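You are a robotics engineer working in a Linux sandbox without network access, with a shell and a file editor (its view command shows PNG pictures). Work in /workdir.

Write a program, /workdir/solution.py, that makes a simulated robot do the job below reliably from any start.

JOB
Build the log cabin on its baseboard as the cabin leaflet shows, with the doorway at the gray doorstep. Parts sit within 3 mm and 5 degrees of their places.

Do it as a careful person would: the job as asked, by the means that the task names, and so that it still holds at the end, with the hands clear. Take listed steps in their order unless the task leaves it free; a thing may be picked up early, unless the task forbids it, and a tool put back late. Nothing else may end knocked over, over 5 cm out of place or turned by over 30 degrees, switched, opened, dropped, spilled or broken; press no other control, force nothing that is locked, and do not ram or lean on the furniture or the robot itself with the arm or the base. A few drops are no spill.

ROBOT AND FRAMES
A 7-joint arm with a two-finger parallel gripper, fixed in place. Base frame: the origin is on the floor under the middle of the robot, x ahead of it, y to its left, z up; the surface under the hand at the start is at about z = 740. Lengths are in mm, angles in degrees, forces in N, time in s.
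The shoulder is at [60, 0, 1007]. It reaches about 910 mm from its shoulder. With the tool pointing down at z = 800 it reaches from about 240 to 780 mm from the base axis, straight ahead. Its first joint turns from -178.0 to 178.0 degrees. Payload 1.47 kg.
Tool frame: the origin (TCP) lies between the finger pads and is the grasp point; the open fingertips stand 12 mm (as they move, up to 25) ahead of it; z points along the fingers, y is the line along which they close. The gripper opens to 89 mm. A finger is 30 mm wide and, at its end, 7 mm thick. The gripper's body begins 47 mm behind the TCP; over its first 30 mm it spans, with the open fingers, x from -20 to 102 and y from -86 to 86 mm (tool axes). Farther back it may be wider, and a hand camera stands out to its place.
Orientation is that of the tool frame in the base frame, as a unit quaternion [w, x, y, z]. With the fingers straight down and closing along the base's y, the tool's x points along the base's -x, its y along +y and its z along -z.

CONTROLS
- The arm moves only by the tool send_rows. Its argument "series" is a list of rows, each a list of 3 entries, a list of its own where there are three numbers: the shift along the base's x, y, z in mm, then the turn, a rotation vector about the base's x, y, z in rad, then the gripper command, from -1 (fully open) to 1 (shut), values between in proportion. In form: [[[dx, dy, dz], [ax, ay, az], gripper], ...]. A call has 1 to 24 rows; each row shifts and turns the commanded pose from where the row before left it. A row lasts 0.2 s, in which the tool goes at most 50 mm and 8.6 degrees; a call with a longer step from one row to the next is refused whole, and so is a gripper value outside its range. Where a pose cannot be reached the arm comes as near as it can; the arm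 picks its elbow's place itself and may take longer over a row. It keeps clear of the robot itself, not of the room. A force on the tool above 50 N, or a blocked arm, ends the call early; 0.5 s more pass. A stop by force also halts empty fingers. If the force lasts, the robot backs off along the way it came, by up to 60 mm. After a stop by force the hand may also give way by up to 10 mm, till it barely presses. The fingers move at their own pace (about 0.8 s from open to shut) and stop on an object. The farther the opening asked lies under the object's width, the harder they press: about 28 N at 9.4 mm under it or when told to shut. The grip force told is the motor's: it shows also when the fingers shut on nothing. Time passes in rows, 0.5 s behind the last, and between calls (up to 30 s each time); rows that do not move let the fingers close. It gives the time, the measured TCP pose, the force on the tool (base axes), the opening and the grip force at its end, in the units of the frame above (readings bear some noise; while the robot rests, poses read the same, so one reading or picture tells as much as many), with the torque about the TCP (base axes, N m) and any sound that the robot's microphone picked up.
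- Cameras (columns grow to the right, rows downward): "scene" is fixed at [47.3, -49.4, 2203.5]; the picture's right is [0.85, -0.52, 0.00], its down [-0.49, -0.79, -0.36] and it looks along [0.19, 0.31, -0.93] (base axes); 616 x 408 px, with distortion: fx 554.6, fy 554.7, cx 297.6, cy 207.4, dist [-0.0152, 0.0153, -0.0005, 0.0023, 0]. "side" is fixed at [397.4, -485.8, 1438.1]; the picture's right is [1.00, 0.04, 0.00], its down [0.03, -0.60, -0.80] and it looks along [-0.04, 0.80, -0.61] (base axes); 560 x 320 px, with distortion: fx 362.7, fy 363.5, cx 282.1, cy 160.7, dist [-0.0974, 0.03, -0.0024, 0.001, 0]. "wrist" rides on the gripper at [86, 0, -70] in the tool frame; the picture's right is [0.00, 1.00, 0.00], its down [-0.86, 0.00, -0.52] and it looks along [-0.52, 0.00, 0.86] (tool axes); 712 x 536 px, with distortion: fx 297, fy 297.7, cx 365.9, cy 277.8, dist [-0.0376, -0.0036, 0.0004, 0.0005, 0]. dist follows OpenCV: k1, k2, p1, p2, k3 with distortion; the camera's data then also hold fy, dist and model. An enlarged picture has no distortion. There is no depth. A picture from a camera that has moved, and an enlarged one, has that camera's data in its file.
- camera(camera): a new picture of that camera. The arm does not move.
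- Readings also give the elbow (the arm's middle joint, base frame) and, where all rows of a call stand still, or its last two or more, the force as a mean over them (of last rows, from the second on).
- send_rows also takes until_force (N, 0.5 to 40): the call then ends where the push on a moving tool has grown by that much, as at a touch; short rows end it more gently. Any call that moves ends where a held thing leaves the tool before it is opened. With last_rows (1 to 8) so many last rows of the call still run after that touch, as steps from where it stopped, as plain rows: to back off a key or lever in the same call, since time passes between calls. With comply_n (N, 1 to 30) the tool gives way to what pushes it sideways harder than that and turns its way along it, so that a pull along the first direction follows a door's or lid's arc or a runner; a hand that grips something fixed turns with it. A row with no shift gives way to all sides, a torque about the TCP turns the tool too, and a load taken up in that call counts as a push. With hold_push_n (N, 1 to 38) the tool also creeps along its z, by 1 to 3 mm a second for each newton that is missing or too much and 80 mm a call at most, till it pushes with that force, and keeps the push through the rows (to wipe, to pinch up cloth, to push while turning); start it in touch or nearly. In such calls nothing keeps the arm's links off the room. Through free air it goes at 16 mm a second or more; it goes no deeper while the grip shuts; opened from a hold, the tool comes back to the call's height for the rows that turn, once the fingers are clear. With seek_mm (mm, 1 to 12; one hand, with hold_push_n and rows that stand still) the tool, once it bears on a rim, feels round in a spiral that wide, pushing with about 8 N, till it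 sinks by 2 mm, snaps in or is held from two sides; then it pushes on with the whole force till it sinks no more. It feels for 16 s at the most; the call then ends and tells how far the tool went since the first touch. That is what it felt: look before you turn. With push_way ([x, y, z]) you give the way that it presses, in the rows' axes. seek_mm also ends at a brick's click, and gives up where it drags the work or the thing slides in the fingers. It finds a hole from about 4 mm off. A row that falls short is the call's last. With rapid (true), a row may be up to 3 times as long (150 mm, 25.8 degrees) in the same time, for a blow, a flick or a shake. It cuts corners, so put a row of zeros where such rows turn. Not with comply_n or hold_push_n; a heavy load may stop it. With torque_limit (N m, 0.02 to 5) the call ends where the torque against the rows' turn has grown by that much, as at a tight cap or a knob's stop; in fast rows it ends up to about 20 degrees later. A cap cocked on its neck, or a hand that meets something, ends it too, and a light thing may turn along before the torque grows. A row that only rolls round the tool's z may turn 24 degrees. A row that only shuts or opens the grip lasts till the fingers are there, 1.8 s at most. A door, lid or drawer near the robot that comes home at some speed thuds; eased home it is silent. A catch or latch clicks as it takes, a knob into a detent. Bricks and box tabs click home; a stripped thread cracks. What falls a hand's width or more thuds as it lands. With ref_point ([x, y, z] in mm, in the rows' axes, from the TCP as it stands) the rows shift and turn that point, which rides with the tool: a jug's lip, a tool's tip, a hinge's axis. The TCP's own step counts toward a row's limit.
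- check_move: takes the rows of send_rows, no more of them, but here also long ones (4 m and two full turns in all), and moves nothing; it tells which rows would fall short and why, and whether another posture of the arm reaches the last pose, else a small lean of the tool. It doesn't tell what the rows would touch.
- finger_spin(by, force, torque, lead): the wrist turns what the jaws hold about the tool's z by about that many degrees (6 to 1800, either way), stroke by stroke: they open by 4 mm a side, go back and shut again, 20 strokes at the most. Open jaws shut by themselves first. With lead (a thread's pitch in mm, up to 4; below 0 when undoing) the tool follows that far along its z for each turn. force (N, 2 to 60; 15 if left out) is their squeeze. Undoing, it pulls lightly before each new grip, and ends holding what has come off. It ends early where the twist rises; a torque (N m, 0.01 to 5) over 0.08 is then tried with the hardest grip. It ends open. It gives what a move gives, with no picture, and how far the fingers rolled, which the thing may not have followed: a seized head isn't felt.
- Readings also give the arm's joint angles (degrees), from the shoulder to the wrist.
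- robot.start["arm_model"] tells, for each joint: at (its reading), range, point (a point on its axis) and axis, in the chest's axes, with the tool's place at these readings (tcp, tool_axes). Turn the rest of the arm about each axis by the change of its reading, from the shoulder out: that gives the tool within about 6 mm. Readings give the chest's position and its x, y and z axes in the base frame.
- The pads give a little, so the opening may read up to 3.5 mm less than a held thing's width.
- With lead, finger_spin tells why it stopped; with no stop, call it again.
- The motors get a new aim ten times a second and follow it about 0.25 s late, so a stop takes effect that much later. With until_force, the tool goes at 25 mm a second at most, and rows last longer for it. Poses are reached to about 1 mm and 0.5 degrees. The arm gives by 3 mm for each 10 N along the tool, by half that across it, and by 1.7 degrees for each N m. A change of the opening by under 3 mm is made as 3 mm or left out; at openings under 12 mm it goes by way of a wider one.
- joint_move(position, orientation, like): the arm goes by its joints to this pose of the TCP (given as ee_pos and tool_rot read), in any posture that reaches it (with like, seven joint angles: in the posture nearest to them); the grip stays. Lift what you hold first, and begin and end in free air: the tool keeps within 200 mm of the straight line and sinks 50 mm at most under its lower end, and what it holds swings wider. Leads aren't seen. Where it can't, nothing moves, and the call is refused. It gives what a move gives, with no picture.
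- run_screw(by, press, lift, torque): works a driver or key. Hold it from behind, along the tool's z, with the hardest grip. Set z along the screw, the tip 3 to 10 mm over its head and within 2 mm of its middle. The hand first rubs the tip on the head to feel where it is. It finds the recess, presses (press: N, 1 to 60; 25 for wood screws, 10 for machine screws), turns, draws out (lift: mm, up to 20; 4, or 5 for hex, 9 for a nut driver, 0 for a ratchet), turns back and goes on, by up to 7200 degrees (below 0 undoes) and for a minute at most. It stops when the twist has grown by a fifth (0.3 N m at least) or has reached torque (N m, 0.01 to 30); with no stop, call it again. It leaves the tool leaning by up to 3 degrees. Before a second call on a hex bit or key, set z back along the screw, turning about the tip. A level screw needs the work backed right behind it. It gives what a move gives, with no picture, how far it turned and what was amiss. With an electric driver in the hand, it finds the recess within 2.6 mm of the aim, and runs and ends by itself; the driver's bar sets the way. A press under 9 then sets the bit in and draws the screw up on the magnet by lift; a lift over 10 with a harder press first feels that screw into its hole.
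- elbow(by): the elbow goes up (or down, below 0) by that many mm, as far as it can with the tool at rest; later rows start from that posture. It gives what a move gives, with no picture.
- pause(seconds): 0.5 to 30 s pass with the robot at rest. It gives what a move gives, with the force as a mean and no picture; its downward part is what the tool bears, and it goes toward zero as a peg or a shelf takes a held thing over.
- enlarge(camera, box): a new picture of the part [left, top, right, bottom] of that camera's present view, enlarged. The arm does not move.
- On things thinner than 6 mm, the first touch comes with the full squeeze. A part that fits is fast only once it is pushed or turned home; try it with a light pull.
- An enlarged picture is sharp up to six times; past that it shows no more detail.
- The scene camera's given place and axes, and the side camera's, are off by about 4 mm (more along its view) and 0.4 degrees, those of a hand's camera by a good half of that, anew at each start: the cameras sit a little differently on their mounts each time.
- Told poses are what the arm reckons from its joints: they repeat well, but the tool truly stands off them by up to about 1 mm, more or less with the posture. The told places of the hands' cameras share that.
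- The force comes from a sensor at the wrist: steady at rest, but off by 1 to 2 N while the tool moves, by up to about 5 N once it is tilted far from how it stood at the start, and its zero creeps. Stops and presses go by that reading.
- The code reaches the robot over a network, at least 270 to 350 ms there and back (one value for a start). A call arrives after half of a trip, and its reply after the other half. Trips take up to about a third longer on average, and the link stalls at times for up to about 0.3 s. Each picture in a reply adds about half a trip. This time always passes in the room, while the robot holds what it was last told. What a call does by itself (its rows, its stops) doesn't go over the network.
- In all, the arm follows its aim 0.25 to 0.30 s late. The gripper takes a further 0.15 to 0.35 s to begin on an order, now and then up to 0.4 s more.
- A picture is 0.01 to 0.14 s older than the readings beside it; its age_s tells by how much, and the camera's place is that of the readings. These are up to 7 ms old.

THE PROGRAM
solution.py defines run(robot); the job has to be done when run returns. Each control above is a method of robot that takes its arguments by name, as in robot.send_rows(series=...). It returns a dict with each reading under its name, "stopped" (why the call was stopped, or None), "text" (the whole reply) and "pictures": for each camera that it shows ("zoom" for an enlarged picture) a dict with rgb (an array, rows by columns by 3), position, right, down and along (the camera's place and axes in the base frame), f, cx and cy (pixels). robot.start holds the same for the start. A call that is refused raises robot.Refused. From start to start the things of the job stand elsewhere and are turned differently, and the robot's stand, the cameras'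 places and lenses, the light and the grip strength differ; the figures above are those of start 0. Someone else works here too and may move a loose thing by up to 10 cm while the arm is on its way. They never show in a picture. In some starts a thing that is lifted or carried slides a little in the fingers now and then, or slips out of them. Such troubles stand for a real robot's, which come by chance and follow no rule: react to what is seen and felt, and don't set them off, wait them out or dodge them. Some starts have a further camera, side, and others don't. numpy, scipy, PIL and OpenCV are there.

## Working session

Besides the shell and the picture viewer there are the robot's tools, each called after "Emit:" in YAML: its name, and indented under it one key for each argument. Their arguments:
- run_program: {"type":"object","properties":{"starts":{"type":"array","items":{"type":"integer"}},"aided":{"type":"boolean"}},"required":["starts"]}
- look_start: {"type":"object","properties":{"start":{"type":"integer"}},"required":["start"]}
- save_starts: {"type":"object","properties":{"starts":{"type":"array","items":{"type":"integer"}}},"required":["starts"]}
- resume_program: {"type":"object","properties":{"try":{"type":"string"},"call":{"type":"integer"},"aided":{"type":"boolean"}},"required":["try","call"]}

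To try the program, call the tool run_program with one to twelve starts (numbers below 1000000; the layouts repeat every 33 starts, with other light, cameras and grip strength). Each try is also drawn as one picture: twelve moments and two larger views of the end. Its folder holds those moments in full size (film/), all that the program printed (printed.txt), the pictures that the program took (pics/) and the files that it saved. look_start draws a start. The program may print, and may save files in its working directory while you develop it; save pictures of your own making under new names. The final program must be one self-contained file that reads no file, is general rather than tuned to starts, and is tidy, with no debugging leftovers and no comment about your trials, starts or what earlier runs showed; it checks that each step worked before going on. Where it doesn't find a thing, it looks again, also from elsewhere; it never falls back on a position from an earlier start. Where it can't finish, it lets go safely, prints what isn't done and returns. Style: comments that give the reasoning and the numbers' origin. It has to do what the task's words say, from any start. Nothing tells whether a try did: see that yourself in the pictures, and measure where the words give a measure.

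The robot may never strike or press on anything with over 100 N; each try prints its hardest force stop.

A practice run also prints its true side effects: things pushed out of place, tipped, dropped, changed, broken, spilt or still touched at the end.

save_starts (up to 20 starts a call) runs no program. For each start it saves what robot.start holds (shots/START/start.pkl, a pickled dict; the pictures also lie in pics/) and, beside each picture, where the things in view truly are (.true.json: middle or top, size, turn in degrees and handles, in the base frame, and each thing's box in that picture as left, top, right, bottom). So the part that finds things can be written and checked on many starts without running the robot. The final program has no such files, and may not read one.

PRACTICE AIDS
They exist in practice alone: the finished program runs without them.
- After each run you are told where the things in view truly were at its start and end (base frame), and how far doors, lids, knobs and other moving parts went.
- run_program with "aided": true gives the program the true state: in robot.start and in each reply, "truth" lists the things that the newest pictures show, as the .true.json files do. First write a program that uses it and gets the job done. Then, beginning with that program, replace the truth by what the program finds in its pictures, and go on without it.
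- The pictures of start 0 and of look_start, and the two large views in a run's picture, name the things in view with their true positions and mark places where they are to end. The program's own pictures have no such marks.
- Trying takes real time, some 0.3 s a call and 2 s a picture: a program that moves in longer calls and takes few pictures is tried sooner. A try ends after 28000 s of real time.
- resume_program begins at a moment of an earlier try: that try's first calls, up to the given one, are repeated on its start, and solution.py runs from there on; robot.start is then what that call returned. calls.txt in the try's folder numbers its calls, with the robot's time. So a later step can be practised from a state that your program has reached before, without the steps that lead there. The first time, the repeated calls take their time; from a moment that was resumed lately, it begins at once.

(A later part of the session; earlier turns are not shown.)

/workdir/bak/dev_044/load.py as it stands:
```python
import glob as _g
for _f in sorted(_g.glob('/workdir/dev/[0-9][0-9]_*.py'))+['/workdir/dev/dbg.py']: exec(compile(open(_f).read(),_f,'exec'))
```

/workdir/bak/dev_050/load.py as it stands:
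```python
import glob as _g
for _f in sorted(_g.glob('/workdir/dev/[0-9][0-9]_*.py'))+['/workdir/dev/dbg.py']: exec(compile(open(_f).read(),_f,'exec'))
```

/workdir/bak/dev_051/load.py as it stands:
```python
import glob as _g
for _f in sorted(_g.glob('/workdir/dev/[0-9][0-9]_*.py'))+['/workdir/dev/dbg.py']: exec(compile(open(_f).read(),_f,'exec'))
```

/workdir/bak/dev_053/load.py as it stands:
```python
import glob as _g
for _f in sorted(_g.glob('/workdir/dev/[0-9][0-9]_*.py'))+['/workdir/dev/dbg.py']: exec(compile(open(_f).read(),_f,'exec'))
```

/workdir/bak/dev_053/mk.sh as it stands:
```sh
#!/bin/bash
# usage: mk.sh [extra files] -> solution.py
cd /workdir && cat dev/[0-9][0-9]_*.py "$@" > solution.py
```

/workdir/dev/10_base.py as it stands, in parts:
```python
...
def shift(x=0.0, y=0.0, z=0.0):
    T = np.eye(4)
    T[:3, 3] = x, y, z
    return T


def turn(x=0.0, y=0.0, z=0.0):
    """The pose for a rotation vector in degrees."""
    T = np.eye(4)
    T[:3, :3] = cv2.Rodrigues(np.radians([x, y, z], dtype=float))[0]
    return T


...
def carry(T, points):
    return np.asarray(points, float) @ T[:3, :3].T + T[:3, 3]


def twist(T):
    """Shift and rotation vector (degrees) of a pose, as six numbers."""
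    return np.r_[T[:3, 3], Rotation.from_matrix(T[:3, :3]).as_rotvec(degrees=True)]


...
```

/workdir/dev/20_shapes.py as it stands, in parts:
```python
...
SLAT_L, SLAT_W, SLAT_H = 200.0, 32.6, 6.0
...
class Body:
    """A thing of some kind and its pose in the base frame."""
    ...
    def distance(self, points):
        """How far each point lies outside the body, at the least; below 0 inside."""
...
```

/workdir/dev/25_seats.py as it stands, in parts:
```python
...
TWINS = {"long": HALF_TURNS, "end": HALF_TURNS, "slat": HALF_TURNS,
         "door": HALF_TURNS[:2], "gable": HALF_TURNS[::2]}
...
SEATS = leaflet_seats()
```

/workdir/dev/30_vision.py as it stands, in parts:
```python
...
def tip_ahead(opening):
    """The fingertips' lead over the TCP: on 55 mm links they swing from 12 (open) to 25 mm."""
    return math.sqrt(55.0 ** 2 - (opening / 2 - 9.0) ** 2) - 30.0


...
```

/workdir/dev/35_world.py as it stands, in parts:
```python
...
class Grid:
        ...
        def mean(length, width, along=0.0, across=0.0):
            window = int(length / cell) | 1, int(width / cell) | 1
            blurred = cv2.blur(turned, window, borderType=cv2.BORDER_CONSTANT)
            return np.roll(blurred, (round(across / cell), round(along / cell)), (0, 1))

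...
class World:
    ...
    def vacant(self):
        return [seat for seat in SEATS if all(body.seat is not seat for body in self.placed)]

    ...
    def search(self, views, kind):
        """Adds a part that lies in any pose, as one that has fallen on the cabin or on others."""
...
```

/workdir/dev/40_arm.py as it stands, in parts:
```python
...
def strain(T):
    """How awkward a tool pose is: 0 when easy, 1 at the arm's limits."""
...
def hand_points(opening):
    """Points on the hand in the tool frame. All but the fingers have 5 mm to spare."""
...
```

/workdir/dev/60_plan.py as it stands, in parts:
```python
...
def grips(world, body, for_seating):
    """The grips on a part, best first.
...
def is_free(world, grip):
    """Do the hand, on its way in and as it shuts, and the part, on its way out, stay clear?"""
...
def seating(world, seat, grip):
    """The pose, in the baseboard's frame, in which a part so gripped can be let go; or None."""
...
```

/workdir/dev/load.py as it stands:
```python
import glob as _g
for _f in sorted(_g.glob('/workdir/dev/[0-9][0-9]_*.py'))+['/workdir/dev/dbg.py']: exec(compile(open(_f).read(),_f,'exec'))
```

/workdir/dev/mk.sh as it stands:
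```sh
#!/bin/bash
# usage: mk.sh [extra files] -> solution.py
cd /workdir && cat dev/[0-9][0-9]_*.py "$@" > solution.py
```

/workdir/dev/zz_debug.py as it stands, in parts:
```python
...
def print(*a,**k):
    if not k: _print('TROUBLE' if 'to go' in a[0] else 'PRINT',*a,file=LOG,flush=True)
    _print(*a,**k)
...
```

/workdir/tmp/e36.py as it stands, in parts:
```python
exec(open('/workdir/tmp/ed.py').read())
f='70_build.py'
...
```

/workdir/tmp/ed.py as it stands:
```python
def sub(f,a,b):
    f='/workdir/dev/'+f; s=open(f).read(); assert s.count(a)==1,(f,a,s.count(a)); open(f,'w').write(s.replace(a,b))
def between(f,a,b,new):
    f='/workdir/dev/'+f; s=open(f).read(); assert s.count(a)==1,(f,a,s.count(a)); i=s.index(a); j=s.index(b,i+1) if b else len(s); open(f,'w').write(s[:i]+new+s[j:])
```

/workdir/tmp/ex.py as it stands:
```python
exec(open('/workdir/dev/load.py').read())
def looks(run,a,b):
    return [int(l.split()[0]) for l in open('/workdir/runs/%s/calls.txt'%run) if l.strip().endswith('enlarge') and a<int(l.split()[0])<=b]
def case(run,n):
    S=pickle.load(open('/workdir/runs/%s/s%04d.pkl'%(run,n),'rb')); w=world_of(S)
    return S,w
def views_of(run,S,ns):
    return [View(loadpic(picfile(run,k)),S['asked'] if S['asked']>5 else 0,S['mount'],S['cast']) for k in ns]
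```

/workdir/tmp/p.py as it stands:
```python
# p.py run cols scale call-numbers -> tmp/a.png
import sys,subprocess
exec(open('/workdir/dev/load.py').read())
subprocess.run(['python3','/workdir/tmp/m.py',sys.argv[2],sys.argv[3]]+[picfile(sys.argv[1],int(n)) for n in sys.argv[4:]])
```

```bash
cd /workdir; cat runs/054_start118/log.txt | cut -c1-200; echo; grep -n -B12 -A22 "! 802" runs/053_start122/log.txt | cut -c1-260
```

```text
729 fetch lower front roof slat
735  examine slat [355.8 318.6 749.5] yaw 45.5 pitch 0.0 roll -21.5 m 0.67
744  shove [443.7 401.9 774.1] [381.3 338.5 774.1]
744 fetch lower front roof slat
750  examine slat [335.  304.3 751.8] yaw 45.1 pitch 0.3 roll 151.2 m 0.59
759  shove [426.4 384.1 775.2] [377.6 335.3 775.2]
759 fetch lower front roof slat
766  examine slat [312.3 283.4 748.8] yaw 45.4 pitch 0.3 roll -16.6 m 0.58
775  drag [312.3 283.4 785.1] [289.2 264.4 785.1] 
775 fetch lower front roof slat
782  examine slat [287.3 258.6 748.4] yaw 45.6 pitch 0.3 roll -16.4 m 0.73
790  shove [308.4 238.  775.2] [294.8 251.3 775.2]
790 fetch lower front roof slat
796  examine slat [284.4 261.7 743.2] yaw 46.7 pitch -0.0 roll 0.0 m 0.74
805  pick slat [284.4 261.7 743.2] yaw 46.8 pitch -0.0 roll 0.0 m 0.75 hold [33.  0. 23.] lean 0 open 44.6 -> 32.8
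812  put slat [206.3 432.4 743.2] yaw -44.5 pitch 0.1 roll -0.1 m 0.75
812 fetch lower front roof slat
818  examine slat [205.8 432.7 743.2] yaw 135.2 pitch 0.0 roll 0.0 m 0.79
827  pick slat [205.9 432.8 743.2] yaw 135.7 pitch 0.0 roll 0.0 m 0.77 hold [-12.   0.  23.] lean 0 open 44.6 -> 32.8
831  line_up dhold [1.39, -0.0, -0.23, 0.0, 0.31, 0.07] m 0.74 dbase [-0.38, 0.17, 0.06] m 0.59
   h -0.0 False
843 == lower front roof slat off 0.53 [ 0.8  1.4 -0.2  1.5 -0.2 -0.3] m 0.78 t 1482
843 fetch upper back roof slat
851  examine slat [473.1 270.4 760.1] yaw 135.8 pitch -0.0 roll -0.0 m 0.59
860  pick slat [473.3 269.9 760.1] yaw 135.7 pitch -0.0 roll -0.0 m 0.73 hold [-12.   0.  23.] lean 0 open 44.6 -> 32.8
863  line_up dhold [-0.02, 0.06, -0.18, -0.0, 0.39, 0.04] m 0.74 dbase [-0.57, 0.57, -0.2] m 0.67
   h 1.3 False
875 == upper back roof slat off 0.31 [-0.2 -0.3  0.3  1.5 -0.5 -0. ] m 0.71 t 1536
875 fetch upper front roof slat
882  examine slat [512.4 311.7 760.1] yaw 135.8 pitch -0.0 roll -0.0 m 0.58
891  pick slat [512.7 311.  760.1] yaw 136.0 pitch -0.0 roll -0.0 m 0.74 hold [-12.   0.  23.] lean 0 open 44.6 -> 32.8
895  line_up dhold [-0.08, 0.17, -0.17, -0.0, 0.02, 0.09] m 0.75 dbase [0.39, -0.21, 0.01] m 0.75
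   h 0.1 False
907 == upper front roof slat off 0.62 [ 0.6  1.6 -0.6  1.8 -0.3 -0.2] m 0.72 t 1593
907 fetch nothing
913 == lower back roof slat off 0.75 [ 0.2 -2.   1.1  0.4 -0.2 -0.2] m 0.67 t 1602
921  shove [340.7 617.2 849.8] [335.1 611.1 849.8]
929  shove [452.3 514.  849.8] [446.7 507.9 849.8]
936 == lower back roof slat off 0.29 [ 0.3  0.8 -0.3  0.4 -0.1 -0.2] m 0.76 t 1639
943 == lower front roof slat off 0.60 [ 0.9 -1.3  0.9  0.2 -0.2 -0.2] m 0.58 t 1649
949 == upper back roof slat off 0.76 [-0.1  1.8 -1.4  2.2 -0.3  0. ] m 0.68 t 1658
957  shove [219.3 486.  849.8] [224.9 492.  849.8]
965  shove [330.8 382.7 849.8] [336.4 388.8 849.8]
971 == upper back roof slat off 0.26 [-0.2 -0.7  0.2  0.7  0.1  0.3] m 0.64 t 1693
977 == upper front roof slat off 0.54 [ 0.7  1.5 -0.1  1.8  0.1  0.2] m 0.55 t 1701
undone []
END

133-747 == lower front roof slat off 0.48 [-1.3  0.2  0.5  1.7  0.1  0.1] m 0.75 t 1339
134-747 fetch upper back roof slat
135-754  examine slat [ 377.5 -156.7  760. ] yaw 92.9 pitch -0.0 roll -0.0 m 0.53
136-763  pick slat [ 377.8 -157.3  760. ] yaw 92.6 pitch -0.0 roll -0.0 m 0.71 hold [-12.   0.  23.] lean 0 open 52.6 -> 32.8
137-766  line_up dhold [-0.35, -0.17, -0.05, 0.0, -0.01, -0.02] m 0.74 dbase [-0.0, -0.04, 0.03] m 0.76
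138-   h 0.3 False
139-778 == upper back roof slat off 0.23 [ 0.2  0.5  0.2  1.1 -0.2 -0.2] m 0.71 t 1394
140-778 fetch upper front roof slat
141-785  examine slat [ 434.2 -154.1  760. ] yaw 92.9 pitch -0.0 roll -0.0 m 0.55
142-794  pick slat [ 434.6 -154.6  760. ] yaw 93.1 pitch -0.0 roll -0.0 m 0.69 hold [-12.   0.  23.] lean 0 open 44.6 -> 32.8
143-798  line_up dhold [-0.61, -0.16, -0.16, 0.0, 0.28, -0.04] m 0.76 dbase [1.25, 0.41, -0.22] m 0.76
144-   h 1.4 False
145:   ! 802 send_rows stopped in row 1: the force on the tool passed its limit at 50 N (the readings are from after the stop); the commanded pose is now the measured one [0.8, 0.3, 0.9]
146-TROUBLE With 1 parts to go: the upper front roof slat isn't to be seen in its seat.
147-811 fetch upper front roof slat
148-TROUBLE With 1 parts to go: the roof slat isn't where it was seen.
149-825  stock: missing {'slat': 1} surplus {}
150-877  stock done: missing {} surplus {} ['slat [397.6 108.  865.1] yaw 87.6 pitch -0.1 roll 147.8 m 0.60']
151-877 fetch upper front roof slat
152-883  examine slat [397.1 108.  865. ] yaw 87.6 pitch -0.0 roll 152.7 m 0.50
153-890 == upper front roof slat off 1.10 [-0.7  2.1 -2.4 -1.7  0.1  0.1] m 0.44 t 1580
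154-898  shove [504.8 178.7 849.7] [495.7 179.1 849.7]
155-906  shove [498.2  26.8 849.7] [489.1  27.2 849.7]
156-913 == upper front roof slat off 0.53 [-0.5 -1.3  0.9 -1.3  0.1 -0. ] m 0.71 t 1618
157-913 fetch nothing
158-919 == lower back roof slat off 0.64 [ 1.3  1.4 -0.3 -0.2  0.1  0.1] m 0.76 t 1626
159-926 == lower front roof slat off 0.47 [-1.2 -0.3  0.7 -0.8  0.1  0.1] m 0.79 t 1635
160-932 == upper back roof slat off 0.76 [ 1.   2.  -0.3  1.9  0.1 -0. ] m 0.67 t 1643
161-938 == upper front roof slat off 0.55 [-0.6 -1.3  0.9 -1.5  0.  -0. ] m 0.70 t 1651
162-PRINT The cabin is built; each part was seen in its seat.
163-END
```

```bash
cd /workdir; cat dev/25_seats.py; cat dev/zz_debug.py | sed -n 1,60p; python3 tmp/p.py 053_start122 2 0.7 796 805 808 812; grep -h "passed its limit" runs/0[45]*_start*/log.txt | cut -c1-150; grep -l "passed its limit" runs/0[45]*_start*/log.txt
```

```text
# ---------------------------------------------------------------- the cabin

HALF_TURNS = [np.eye(4), turn(x=180), turn(z=180), turn(y=180)]
# The turns that leave a part alike.
TWINS = {"long": HALF_TURNS, "end": HALF_TURNS, "slat": HALF_TURNS,
         "door": HALF_TURNS[:2], "gable": HALF_TURNS[::2]}


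class Seat:
    """A part's place in the cabin, as a pose in the baseboard's frame."""

    def __init__(self, name, kind, T):
        self.name, self.kind, self.T = name, kind, T
        self.entries = [T]         # the poses in which the part may be let go
        if kind == "slat":
            # Square to the back slope the hand would be out of reach, and its lower finger would
            # land on the slat below. So a slat is let go less steep than the roof and 2 mm over
            # it, and then slides down to its stop. The farther off the cabin stands, the less steep
            # it has to be, and the farther up: as it tips onto the slope, its lower edge drifts
            # by a third of a millimetre for each degree, and must not come down on top of the stop.
            edge = shift(y=SLAT_W / 2, z=-SLAT_H / 2)
            self.entries = [T @ shift(0, 2 + less / 3, 2.0) @ edge @ turn(x=-less) @ inv(edge)
                            for less in (7, 10, 13, 17, 21, 26, 31, 36)]


def leaflet_seats():
    """The cabin leaflet's steps 2 to 10. Each course lies half a log over the one before."""
    seats = []
    for course in range(1, 8):
        z = course * LOG_H / 2
        sides = (("left", -1), ("right", 1))
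        if course % 2:
            kind = "end" if course < 7 else "gable"
            parts = [(side, kind, shift(s * BAY_X, 0, z) @ turn(z=90)) for side, s in sides]
        else:
            parts = [("back", "long", shift(0, BAY_Y, z))]
            parts += [("front", "long", shift(0, -BAY_Y, z))] if course == 6 else [
                (side, "door", shift(s * (BAY_X - 18.5), -BAY_Y, z) @ turn(z=90 - s * 90))
                for side, s in sides]
        seats += [Seat(f"{side} {NAMES[kind]} of course {course}", kind, T)
                  for side, kind, T in parts]
    eave = shift(0, -EAVE_X, 3 * LOG_H + EAVE_Z) @ turn(x=SLOPE)
    return seats + [Seat(f"{row} {side} roof slat", "slat",
                         turn(z=yaw) @ eave @ shift(y=(k + 0.5) * SLAT_W, z=SLAT_H / 2))
                    for k, row in enumerate(("lower", "upper"))
                    for side, yaw in (("back", 180), ("front", 0))]


SEATS = leaflet_seats()



# ======================= DEV ONLY
import pickle, time, traceback
np.set_printoptions(precision=1,suppress=True,linewidth=200)
LOG=open('log.txt','w')
def say(*a):
    print(*a,file=LOG,flush=True)
def desc(b):
    T=b.T; return '%s %s yaw %.1f pitch %.1f roll %.1f m %.2f'%(b.kind,b.middle.round(1),heading(T[:3,0]),math.degrees(math.asin(np.clip(T[2,0],-1,1))),math.degrees(math.atan2(T[2,1],T[2,2])),b.match)
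def overlay(view,bodies,others=(),s=1.0,gam=0.7):
    im=cv2.resize((255*(view.rgb.clip(0,255)/255)**gam).astype('u1'),None,fx=s,fy=s,interpolation=cv2.INTER_CUBIC)
    for b in bodies:
        e=Edges(b,view,list(bodies)+list(others),1.5)
        if not e.count: continue
        g,w=e.pull(np.zeros(e.count),0.4)
        for u,ww,su in zip(view.project(e.at)[0],w,e.sure):
            c=((0,255,0) if su else (0,255,255)) if ww>.4 else ((255,0,0) if su else (255,0,255))
            cv2.circle(im,tuple(int(x) for x in ((u+.5)*s-.5)*16),16,c,-1,cv2.LINE_AA,4)
    return im
class Counting:
    def __init__(s,r): s.r=r; s.n=0; s.start=r.start; s.Refused=r.Refused; s.last=r.start; s.pics={}
    def __getattr__(s,k):
        f=getattr(s.r,k)
        def g(**kw):
            s.n+=1; j0=s.last.get('joint angles'); out=f(**kw); s.last=out
            if out.get('stopped') and 'as much as was asked' not in out['stopped']: say('   !',s.n,k,out['stopped'],out.get('contact_force'))
            if k=='send_rows' and VERBOSE: say(s.n,out['text'][:VERBOSE])
            if k=='joint_move': say('   unwind',s.n,j0,out['joint angles'],out['text'][:60])
            if 'sound' in out and out['sound']: say('   sound',s.n,out['sound'])
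            return out
        return g
def wrap_method(cls,name,after):
    f=getattr(cls,name)
    def g(self,*a,**k):
        r=f(self,*a,**k); after(self,r,*a,**k); return r
    setattr(cls,name,g)
def state(self):
    w=self.world; pk=lambda L:[(b.kind,b.T,b.shape.points if b.kind=='lump' else None) for b in L]
    return dict(n=self.robot.n,mount=self.mount,cast=self.cast,bias=self.arm.bias,aim=self.arm.aim,asked=self.arm.asked,table=w.table,base=w.base.T,
        placed=pk(w.placed),seats=[SEATS.index(b.seat) for b in w.placed],loose=pk(w.loose),boards=pk(w.boards),lumps=pk(w.lumps),rails=pk(w.rails),drifts=[b.drift for b in w.placed],lens=(self.lens.f,self.lens.centre))
def world_of(S):
    w=World.__new__(World); w.table=S['table']; w.base=Body('base',S['base']); w.misses=[]; w.grid=Grid(w.table @ shift(z=4), *TABLE / 2 - 12, 3.0)
    for k in ('placed','loose','boards','lumps','rails'): setattr(w,k,[Body(a,T,None if P is None else Shape([('table',P)])) for a,T,P in S.get(k,[])])
    for b,d in zip(w.placed,S.get('drifts',[])): b.drift=d
    for b,k in zip(w.placed,S.get('seats',range(20))): b.seat=SEATS[k]
    w.base.match=1
    return w
def revive(robot,S):
    global RESUMED; RESUMED=1
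    self=Builder.__new__(Builder); robot.n=S['n']; self.robot=robot
    a=self.arm=Arm.__new__(Arm); a.robot=robot; a.readings=robot.start; a.bias=S['bias']; a.aim=S['aim'] if np.linalg.norm((a.pose-S['aim'])[:3,3])<3 else a.pose; a.asked=S['asked']
    self.lens=View.__new__(View); self.lens.f,self.lens.centre=S['lens']
    self.mount,self.cast,self.world,self.held,self.hold=S['mount'],S['cast'],world_of(S),None,None
    self.surveys=1; self.used=[]; self.droop=0.0; self.mapped=True; self.checked=True; self.settings=collections.Counter()
    return self
VERBOSE=0; RESUME=None; TEST=None
def a_shot(self,v,*a): v.n=self.robot.n; self.views=getattr(self,'views',[])[-3:]+[v]
wrap_method(Scout,'shot',a_shot)
def a_map(self,r):
   ! 802 send_rows stopped in row 1: the force on the tool passed its limit at 50 N (the readings are from after the stop); the commanded pose is now 
runs/053_start122/log.txt
```

View /workdir/tmp/a.png

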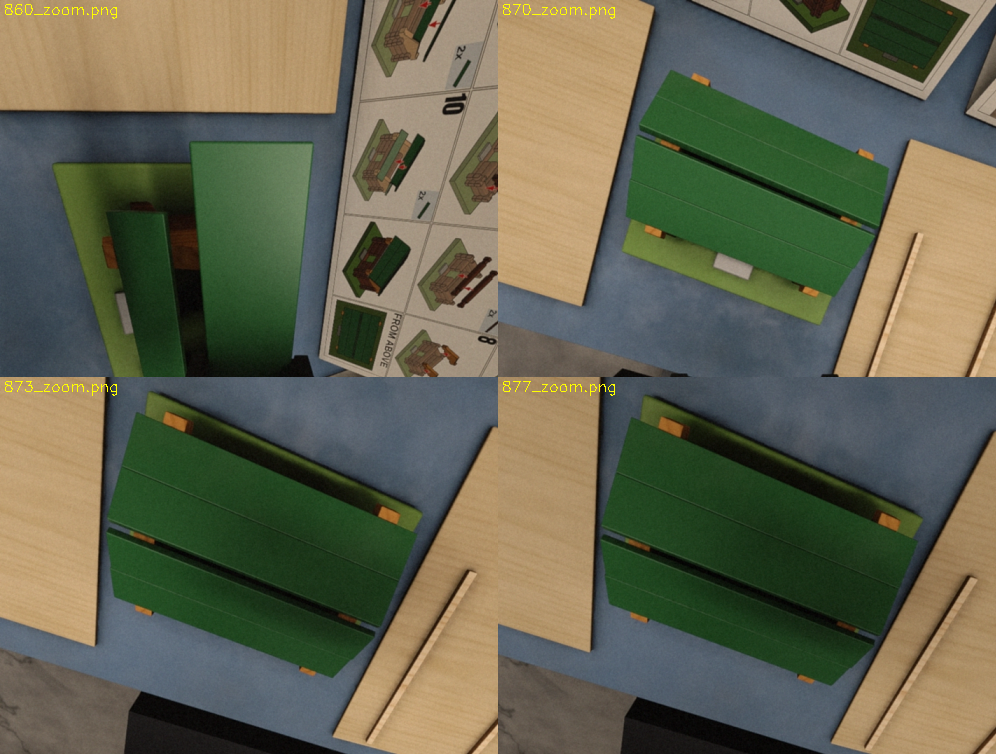

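```bash
cd /workdir; cat > tmp/t3.py <<'E'
exec(open('/workdir/tmp/ex.py').read())
import glob
n=sorted(int(f[-8:-4]) for f in glob.glob('runs/053_start122/s0*.pkl')); print(n)
S,w=case('053_start122',778)
b=[x for x in w.loose if x.kind=='slat'][0]
seat=w.vacant[0]; print(seat.name)
for p in w.placed[-3:]: print(p.seat.name, twist(inv(w.base.T@p.seat.T)@p.T).round(1))
g=next(g for g in grips(w,b,True) if is_free(w,g))
pose=seating(w,seat,g)
for k,e in enumerate(seat.entries):
    for tw in TWINS['slat']:
        T=w.base.T@e@tw@inv(g.hold)
        if T[2,2]<-0.7 and strain(T)<0.95:
            print(k, np.allclose(e@tw,pose), [[round(float(min(p.distance(carry(T,hand_points(o))).min() for p in [q])),1) for q in w.placed[-3:]] for o in (33,37,39,41,42)])
print([tip_ahead(o) for o in (33,37,42)])
E
python3 tmp/t3.py; grep -h "force stops [1-9]" -r runs/*/printed.txt | head; cat runs/053_start122/printed.txt
```

```text
[69, 101, 135, 169, 202, 224, 256, 291, 323, 355, 386, 420, 453, 478, 510, 547, 581, 615, 646, 677, 714, 747, 778, 811, 877, 913]
upper front roof slat
lower back roof slat [0.3 0.9 0.8 1.4 0.1 0.1]
lower front roof slat [-1.3  0.2  0.5  1.7  0.1  0.1]
upper back roof slat [ 0.2  0.5  0.2  1.1 -0.2 -0.2]
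0 False [[31.4, 1.0, 1.2], [30.5, 1.5, 2.1], [30.1, 1.5, 1.9], [29.7, 1.7, 1.5], [29.5, 1.9, 1.6]]
0 True [[31.4, 1.0, 1.3], [30.5, 1.5, 2.0], [30.0, 1.6, 2.0], [29.6, 1.7, 1.5], [29.4, 1.9, 1.5]]
1 False [[30.6, 2.8, 1.1], [29.6, 3.5, 1.7], [29.1, 3.1, 1.2], [28.6, 3.5, 1.9], [28.4, 3.8, 2.4]]
1 False [[30.5, 2.7, 1.0], [29.5, 3.4, 1.8], [29.1, 3.1, 1.3], [28.6, 3.5, 1.8], [28.4, 3.7, 2.3]]
2 False [[29.8, 4.6, 1.9], [28.7, 5.4, 1.1], [28.1, 4.9, 1.9], [27.6, 5.4, 2.7], [27.4, 5.6, 3.2]]
2 False [[29.7, 4.5, 1.8], [28.6, 5.3, 1.1], [28.1, 4.9, 1.8], [27.6, 5.3, 2.7], [27.3, 5.6, 3.1]]
3 False [[28.7, 6.9, 1.4], [27.5, 7.6, 2.1], [26.9, 7.2, 3.0], [26.3, 7.7, 3.8], [26.0, 8.0, 4.2]]
3 False [[28.6, 6.9, 1.5], [27.4, 7.6, 2.1], [26.8, 7.2, 2.9], [26.3, 7.7, 3.7], [26.0, 8.0, 4.2]]
4 False [[27.6, 9.2, 1.8], [26.3, 9.9, 3.3], [25.7, 9.5, 4.1], [25.0, 10.1, 4.9], [24.7, 10.3, 5.3]]
4 False [[27.6, 9.2, 1.7], [26.3, 10.0, 3.2], [25.6, 9.5, 4.0], [25.0, 10.0, 4.8], [24.7, 10.3, 5.2]]
5 False [[26.3, 12.0, 3.3], [24.9, 13.0, 4.7], [24.2, 12.2, 5.4], [23.5, 12.8, 6.2], [23.1, 13.2, 6.5]]
5 False [[26.3, 11.9, 3.2], [24.9, 13.1, 4.6], [24.1, 12.3, 5.3], [23.4, 12.8, 6.1], [23.1, 13.1, 6.5]]
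6 False [[25.1, 14.9, 4.8], [23.5, 15.9, 6.1], [22.8, 15.6, 6.7], [22.0, 15.5, 7.4], [21.6, 15.8, 7.8]]
6 False [[25.0, 15.0, 4.7], [23.5, 15.9, 6.0], [22.7, 15.6, 6.7], [22.0, 15.4, 7.3], [21.6, 15.8, 7.7]]
7 False [[23.9, 18.5, 6.3], [22.2, 18.5, 7.4], [21.4, 19.2, 8.0], [20.6, 18.5, 8.6], [20.2, 18.3, 9.0]]
7 False [[23.8, 18.6, 6.2], [22.2, 18.5, 7.4], [21.3, 19.3, 8.0], [20.5, 18.6, 8.6], [20.1, 18.3, 8.9]]
[24.486236794258417, 24.17333292312741, 23.674947601278568]
With 9 parts to go: the end log has turned between the pads.
With 1 parts to go: the upper front roof slat isn't to be seen in its seat.
With 1 parts to go: the roof slat isn't where it was seen.
The cabin is built; each part was seen in its seat.
```

```bash
cd /workdir; cat > tmp/t3.py <<'E'
exec(open('/workdir/tmp/ex.py').read())
S,w=case('053_start122',778)
b=[x for x in w.loose if x.kind=='slat'][0]
seat=w.vacant[0]
g=next(g for g in grips(w,b,True) if is_free(w,g))
pose=seating(w,seat,g); tw=inv(seat.entries[0])@pose
others=[Body('slat',w.base.T@s.T) for s in SEATS[-3:-1]]
def fing(o):
    tip,half=tip_ahead(o),o/2
    return np.array([(0,side*(half+sh*(7+0.42*back)),tip-back) for side in (-1,1) for sh in np.linspace(0,1,30) for back in np.arange(0,10,0.3)])
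edge = shift(y=SLAT_W / 2, z=-SLAT_H / 2)
for up,h in ((2,2),(2.3,2.5),(2.6,3),(2.9,3.5)):
  for less in (7,10,13):
    e=seat.T @ shift(0, up + less / 3, h) @ edge @ turn(x=-less) @ inv(edge)
    T=w.base.T@e@tw@inv(g.hold)
    print(up,h,less,[[round(float(q.distance(carry(T,fing(o))).min()),1) for q in others] for o in (33,35,37,39,42)])
E
python3 tmp/t3.py; grep -h -B1 "== upper front roof slat" runs/05[013]_*/log.txt | grep "^   h" | sort | uniq -c
```

```text
2 2 7 [[1.9, 1.4], [2.0, 1.5], [2.1, 1.6], [2.4, 1.7], [2.9, 2.1]]
2 2 10 [[3.6, 1.3], [3.7, 1.4], [3.9, 1.6], [4.2, 1.7], [4.8, 2.9]]
2 2 13 [[5.4, 1.4], [5.5, 1.5], [5.6, 1.6], [6.0, 2.4], [6.7, 3.7]]
2.3 2.5 7 [[2.3, 1.8], [2.5, 1.9], [2.6, 2.0], [2.9, 2.1], [3.4, 2.6]]
2.3 2.5 10 [[4.1, 1.7], [4.2, 1.8], [4.4, 1.9], [4.7, 2.0], [5.3, 3.4]]
2.3 2.5 13 [[5.8, 1.8], [6.0, 1.9], [6.1, 2.0], [6.5, 2.9], [7.2, 4.2]]
2.6 3 7 [[2.8, 2.1], [3.0, 2.2], [3.1, 2.3], [3.4, 2.5], [3.9, 3.1]]
2.6 3 10 [[4.6, 2.1], [4.7, 2.2], [4.9, 2.3], [5.2, 2.6], [5.8, 3.9]]
2.6 3 13 [[6.3, 2.1], [6.4, 2.2], [6.6, 2.5], [7.0, 3.4], [7.7, 4.7]]
2.9 3.5 7 [[3.3, 2.5], [3.4, 2.6], [3.6, 2.7], [3.9, 2.8], [4.4, 3.6]]
2.9 3.5 10 [[5.0, 2.5], [5.1, 2.6], [5.4, 2.7], [5.7, 3.1], [6.3, 4.4]]
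2.9 3.5 13 [[6.7, 2.6], [6.8, 2.7], [7.1, 3.0], [7.5, 3.9], [8.2, 5.2]]
      1    h -0.0 False
      2    h -0.1 False
      2    h -0.2 False
      4    h -0.4 False
      1    h -0.5 False
      3    h -0.6 False
      3    h -1.0 False
      3    h 0.0 False
      4    h 0.1 False
      2    h 0.2 False
      1    h 0.3 False
      3    h 0.4 False
      1    h 0.5 False
      1    h 0.6 False
      1    h 0.7 False
      1    h 1.1 False
```

```bash
cd /workdir; cat > tmp/e1.py <<'E'
exec(open('/workdir/tmp/ed.py').read())
sub('25_seats.py','''less steep than the roof and 2 mm over''','''less steep than the roof and 3 mm over''')
sub('25_seats.py','''shift(0, 2 + less / 3, 2.0)''','''shift(0, 2.6 + less / 3, 3.0)''')
E
python3 tmp/e1.py; cat > tmp/sl.py <<'E'
import sys,glob,re,numpy as np
first={};last={}
for pat in sys.argv[1:]:
  for f in glob.glob('/workdir/runs/%s/log.txt'%pat):
    for l in open(f):
        m=re.search(r'== (\w+ \w+) roof slat off ([\d.]+) \[(.*)\]',l)
        if m:
            v=[float(m[2])]+[abs(float(x)) for x in m[3].split()]
            first.setdefault(m[1],{}).setdefault(f,v); last.setdefault(m[1],{})[f]=v
np.set_printoptions(precision=2,suppress=True)
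for k in first:
    a=np.array(list(first[k].values())); b=np.array(list(last[k].values()))
    print(k,len(a),'first mean',a.mean(0),'max',a[:,0].max(),'| last mean',b.mean(0),'max',b[:,0].max())
E
python3 tmp/sl.py "05[013]_*"; dev/mk.sh dev/zz_debug.py
```

```text
lower back 35 first mean [0.39 0.74 0.51 0.29 1.41 0.12 0.18] max 0.95 | last mean [0.42 0.62 0.71 0.41 1.34 0.11 0.17] max 0.71
lower front 34 first mean [0.38 0.79 0.35 0.26 1.4  0.12 0.19] max 1.11 | last mean [0.35 0.6  0.36 0.24 1.23 0.11 0.19] max 0.58
upper back 34 first mean [0.47 0.74 0.69 0.55 1.85 0.12 0.23] max 0.94 | last mean [0.47 0.55 0.68 0.63 1.91 0.16 0.22] max 0.76
upper front 34 first mean [0.46 0.61 0.73 0.39 1.86 0.16 0.22] max 1.31 | last mean [0.43 0.66 0.66 0.38 1.72 0.14 0.19] max 0.62
```

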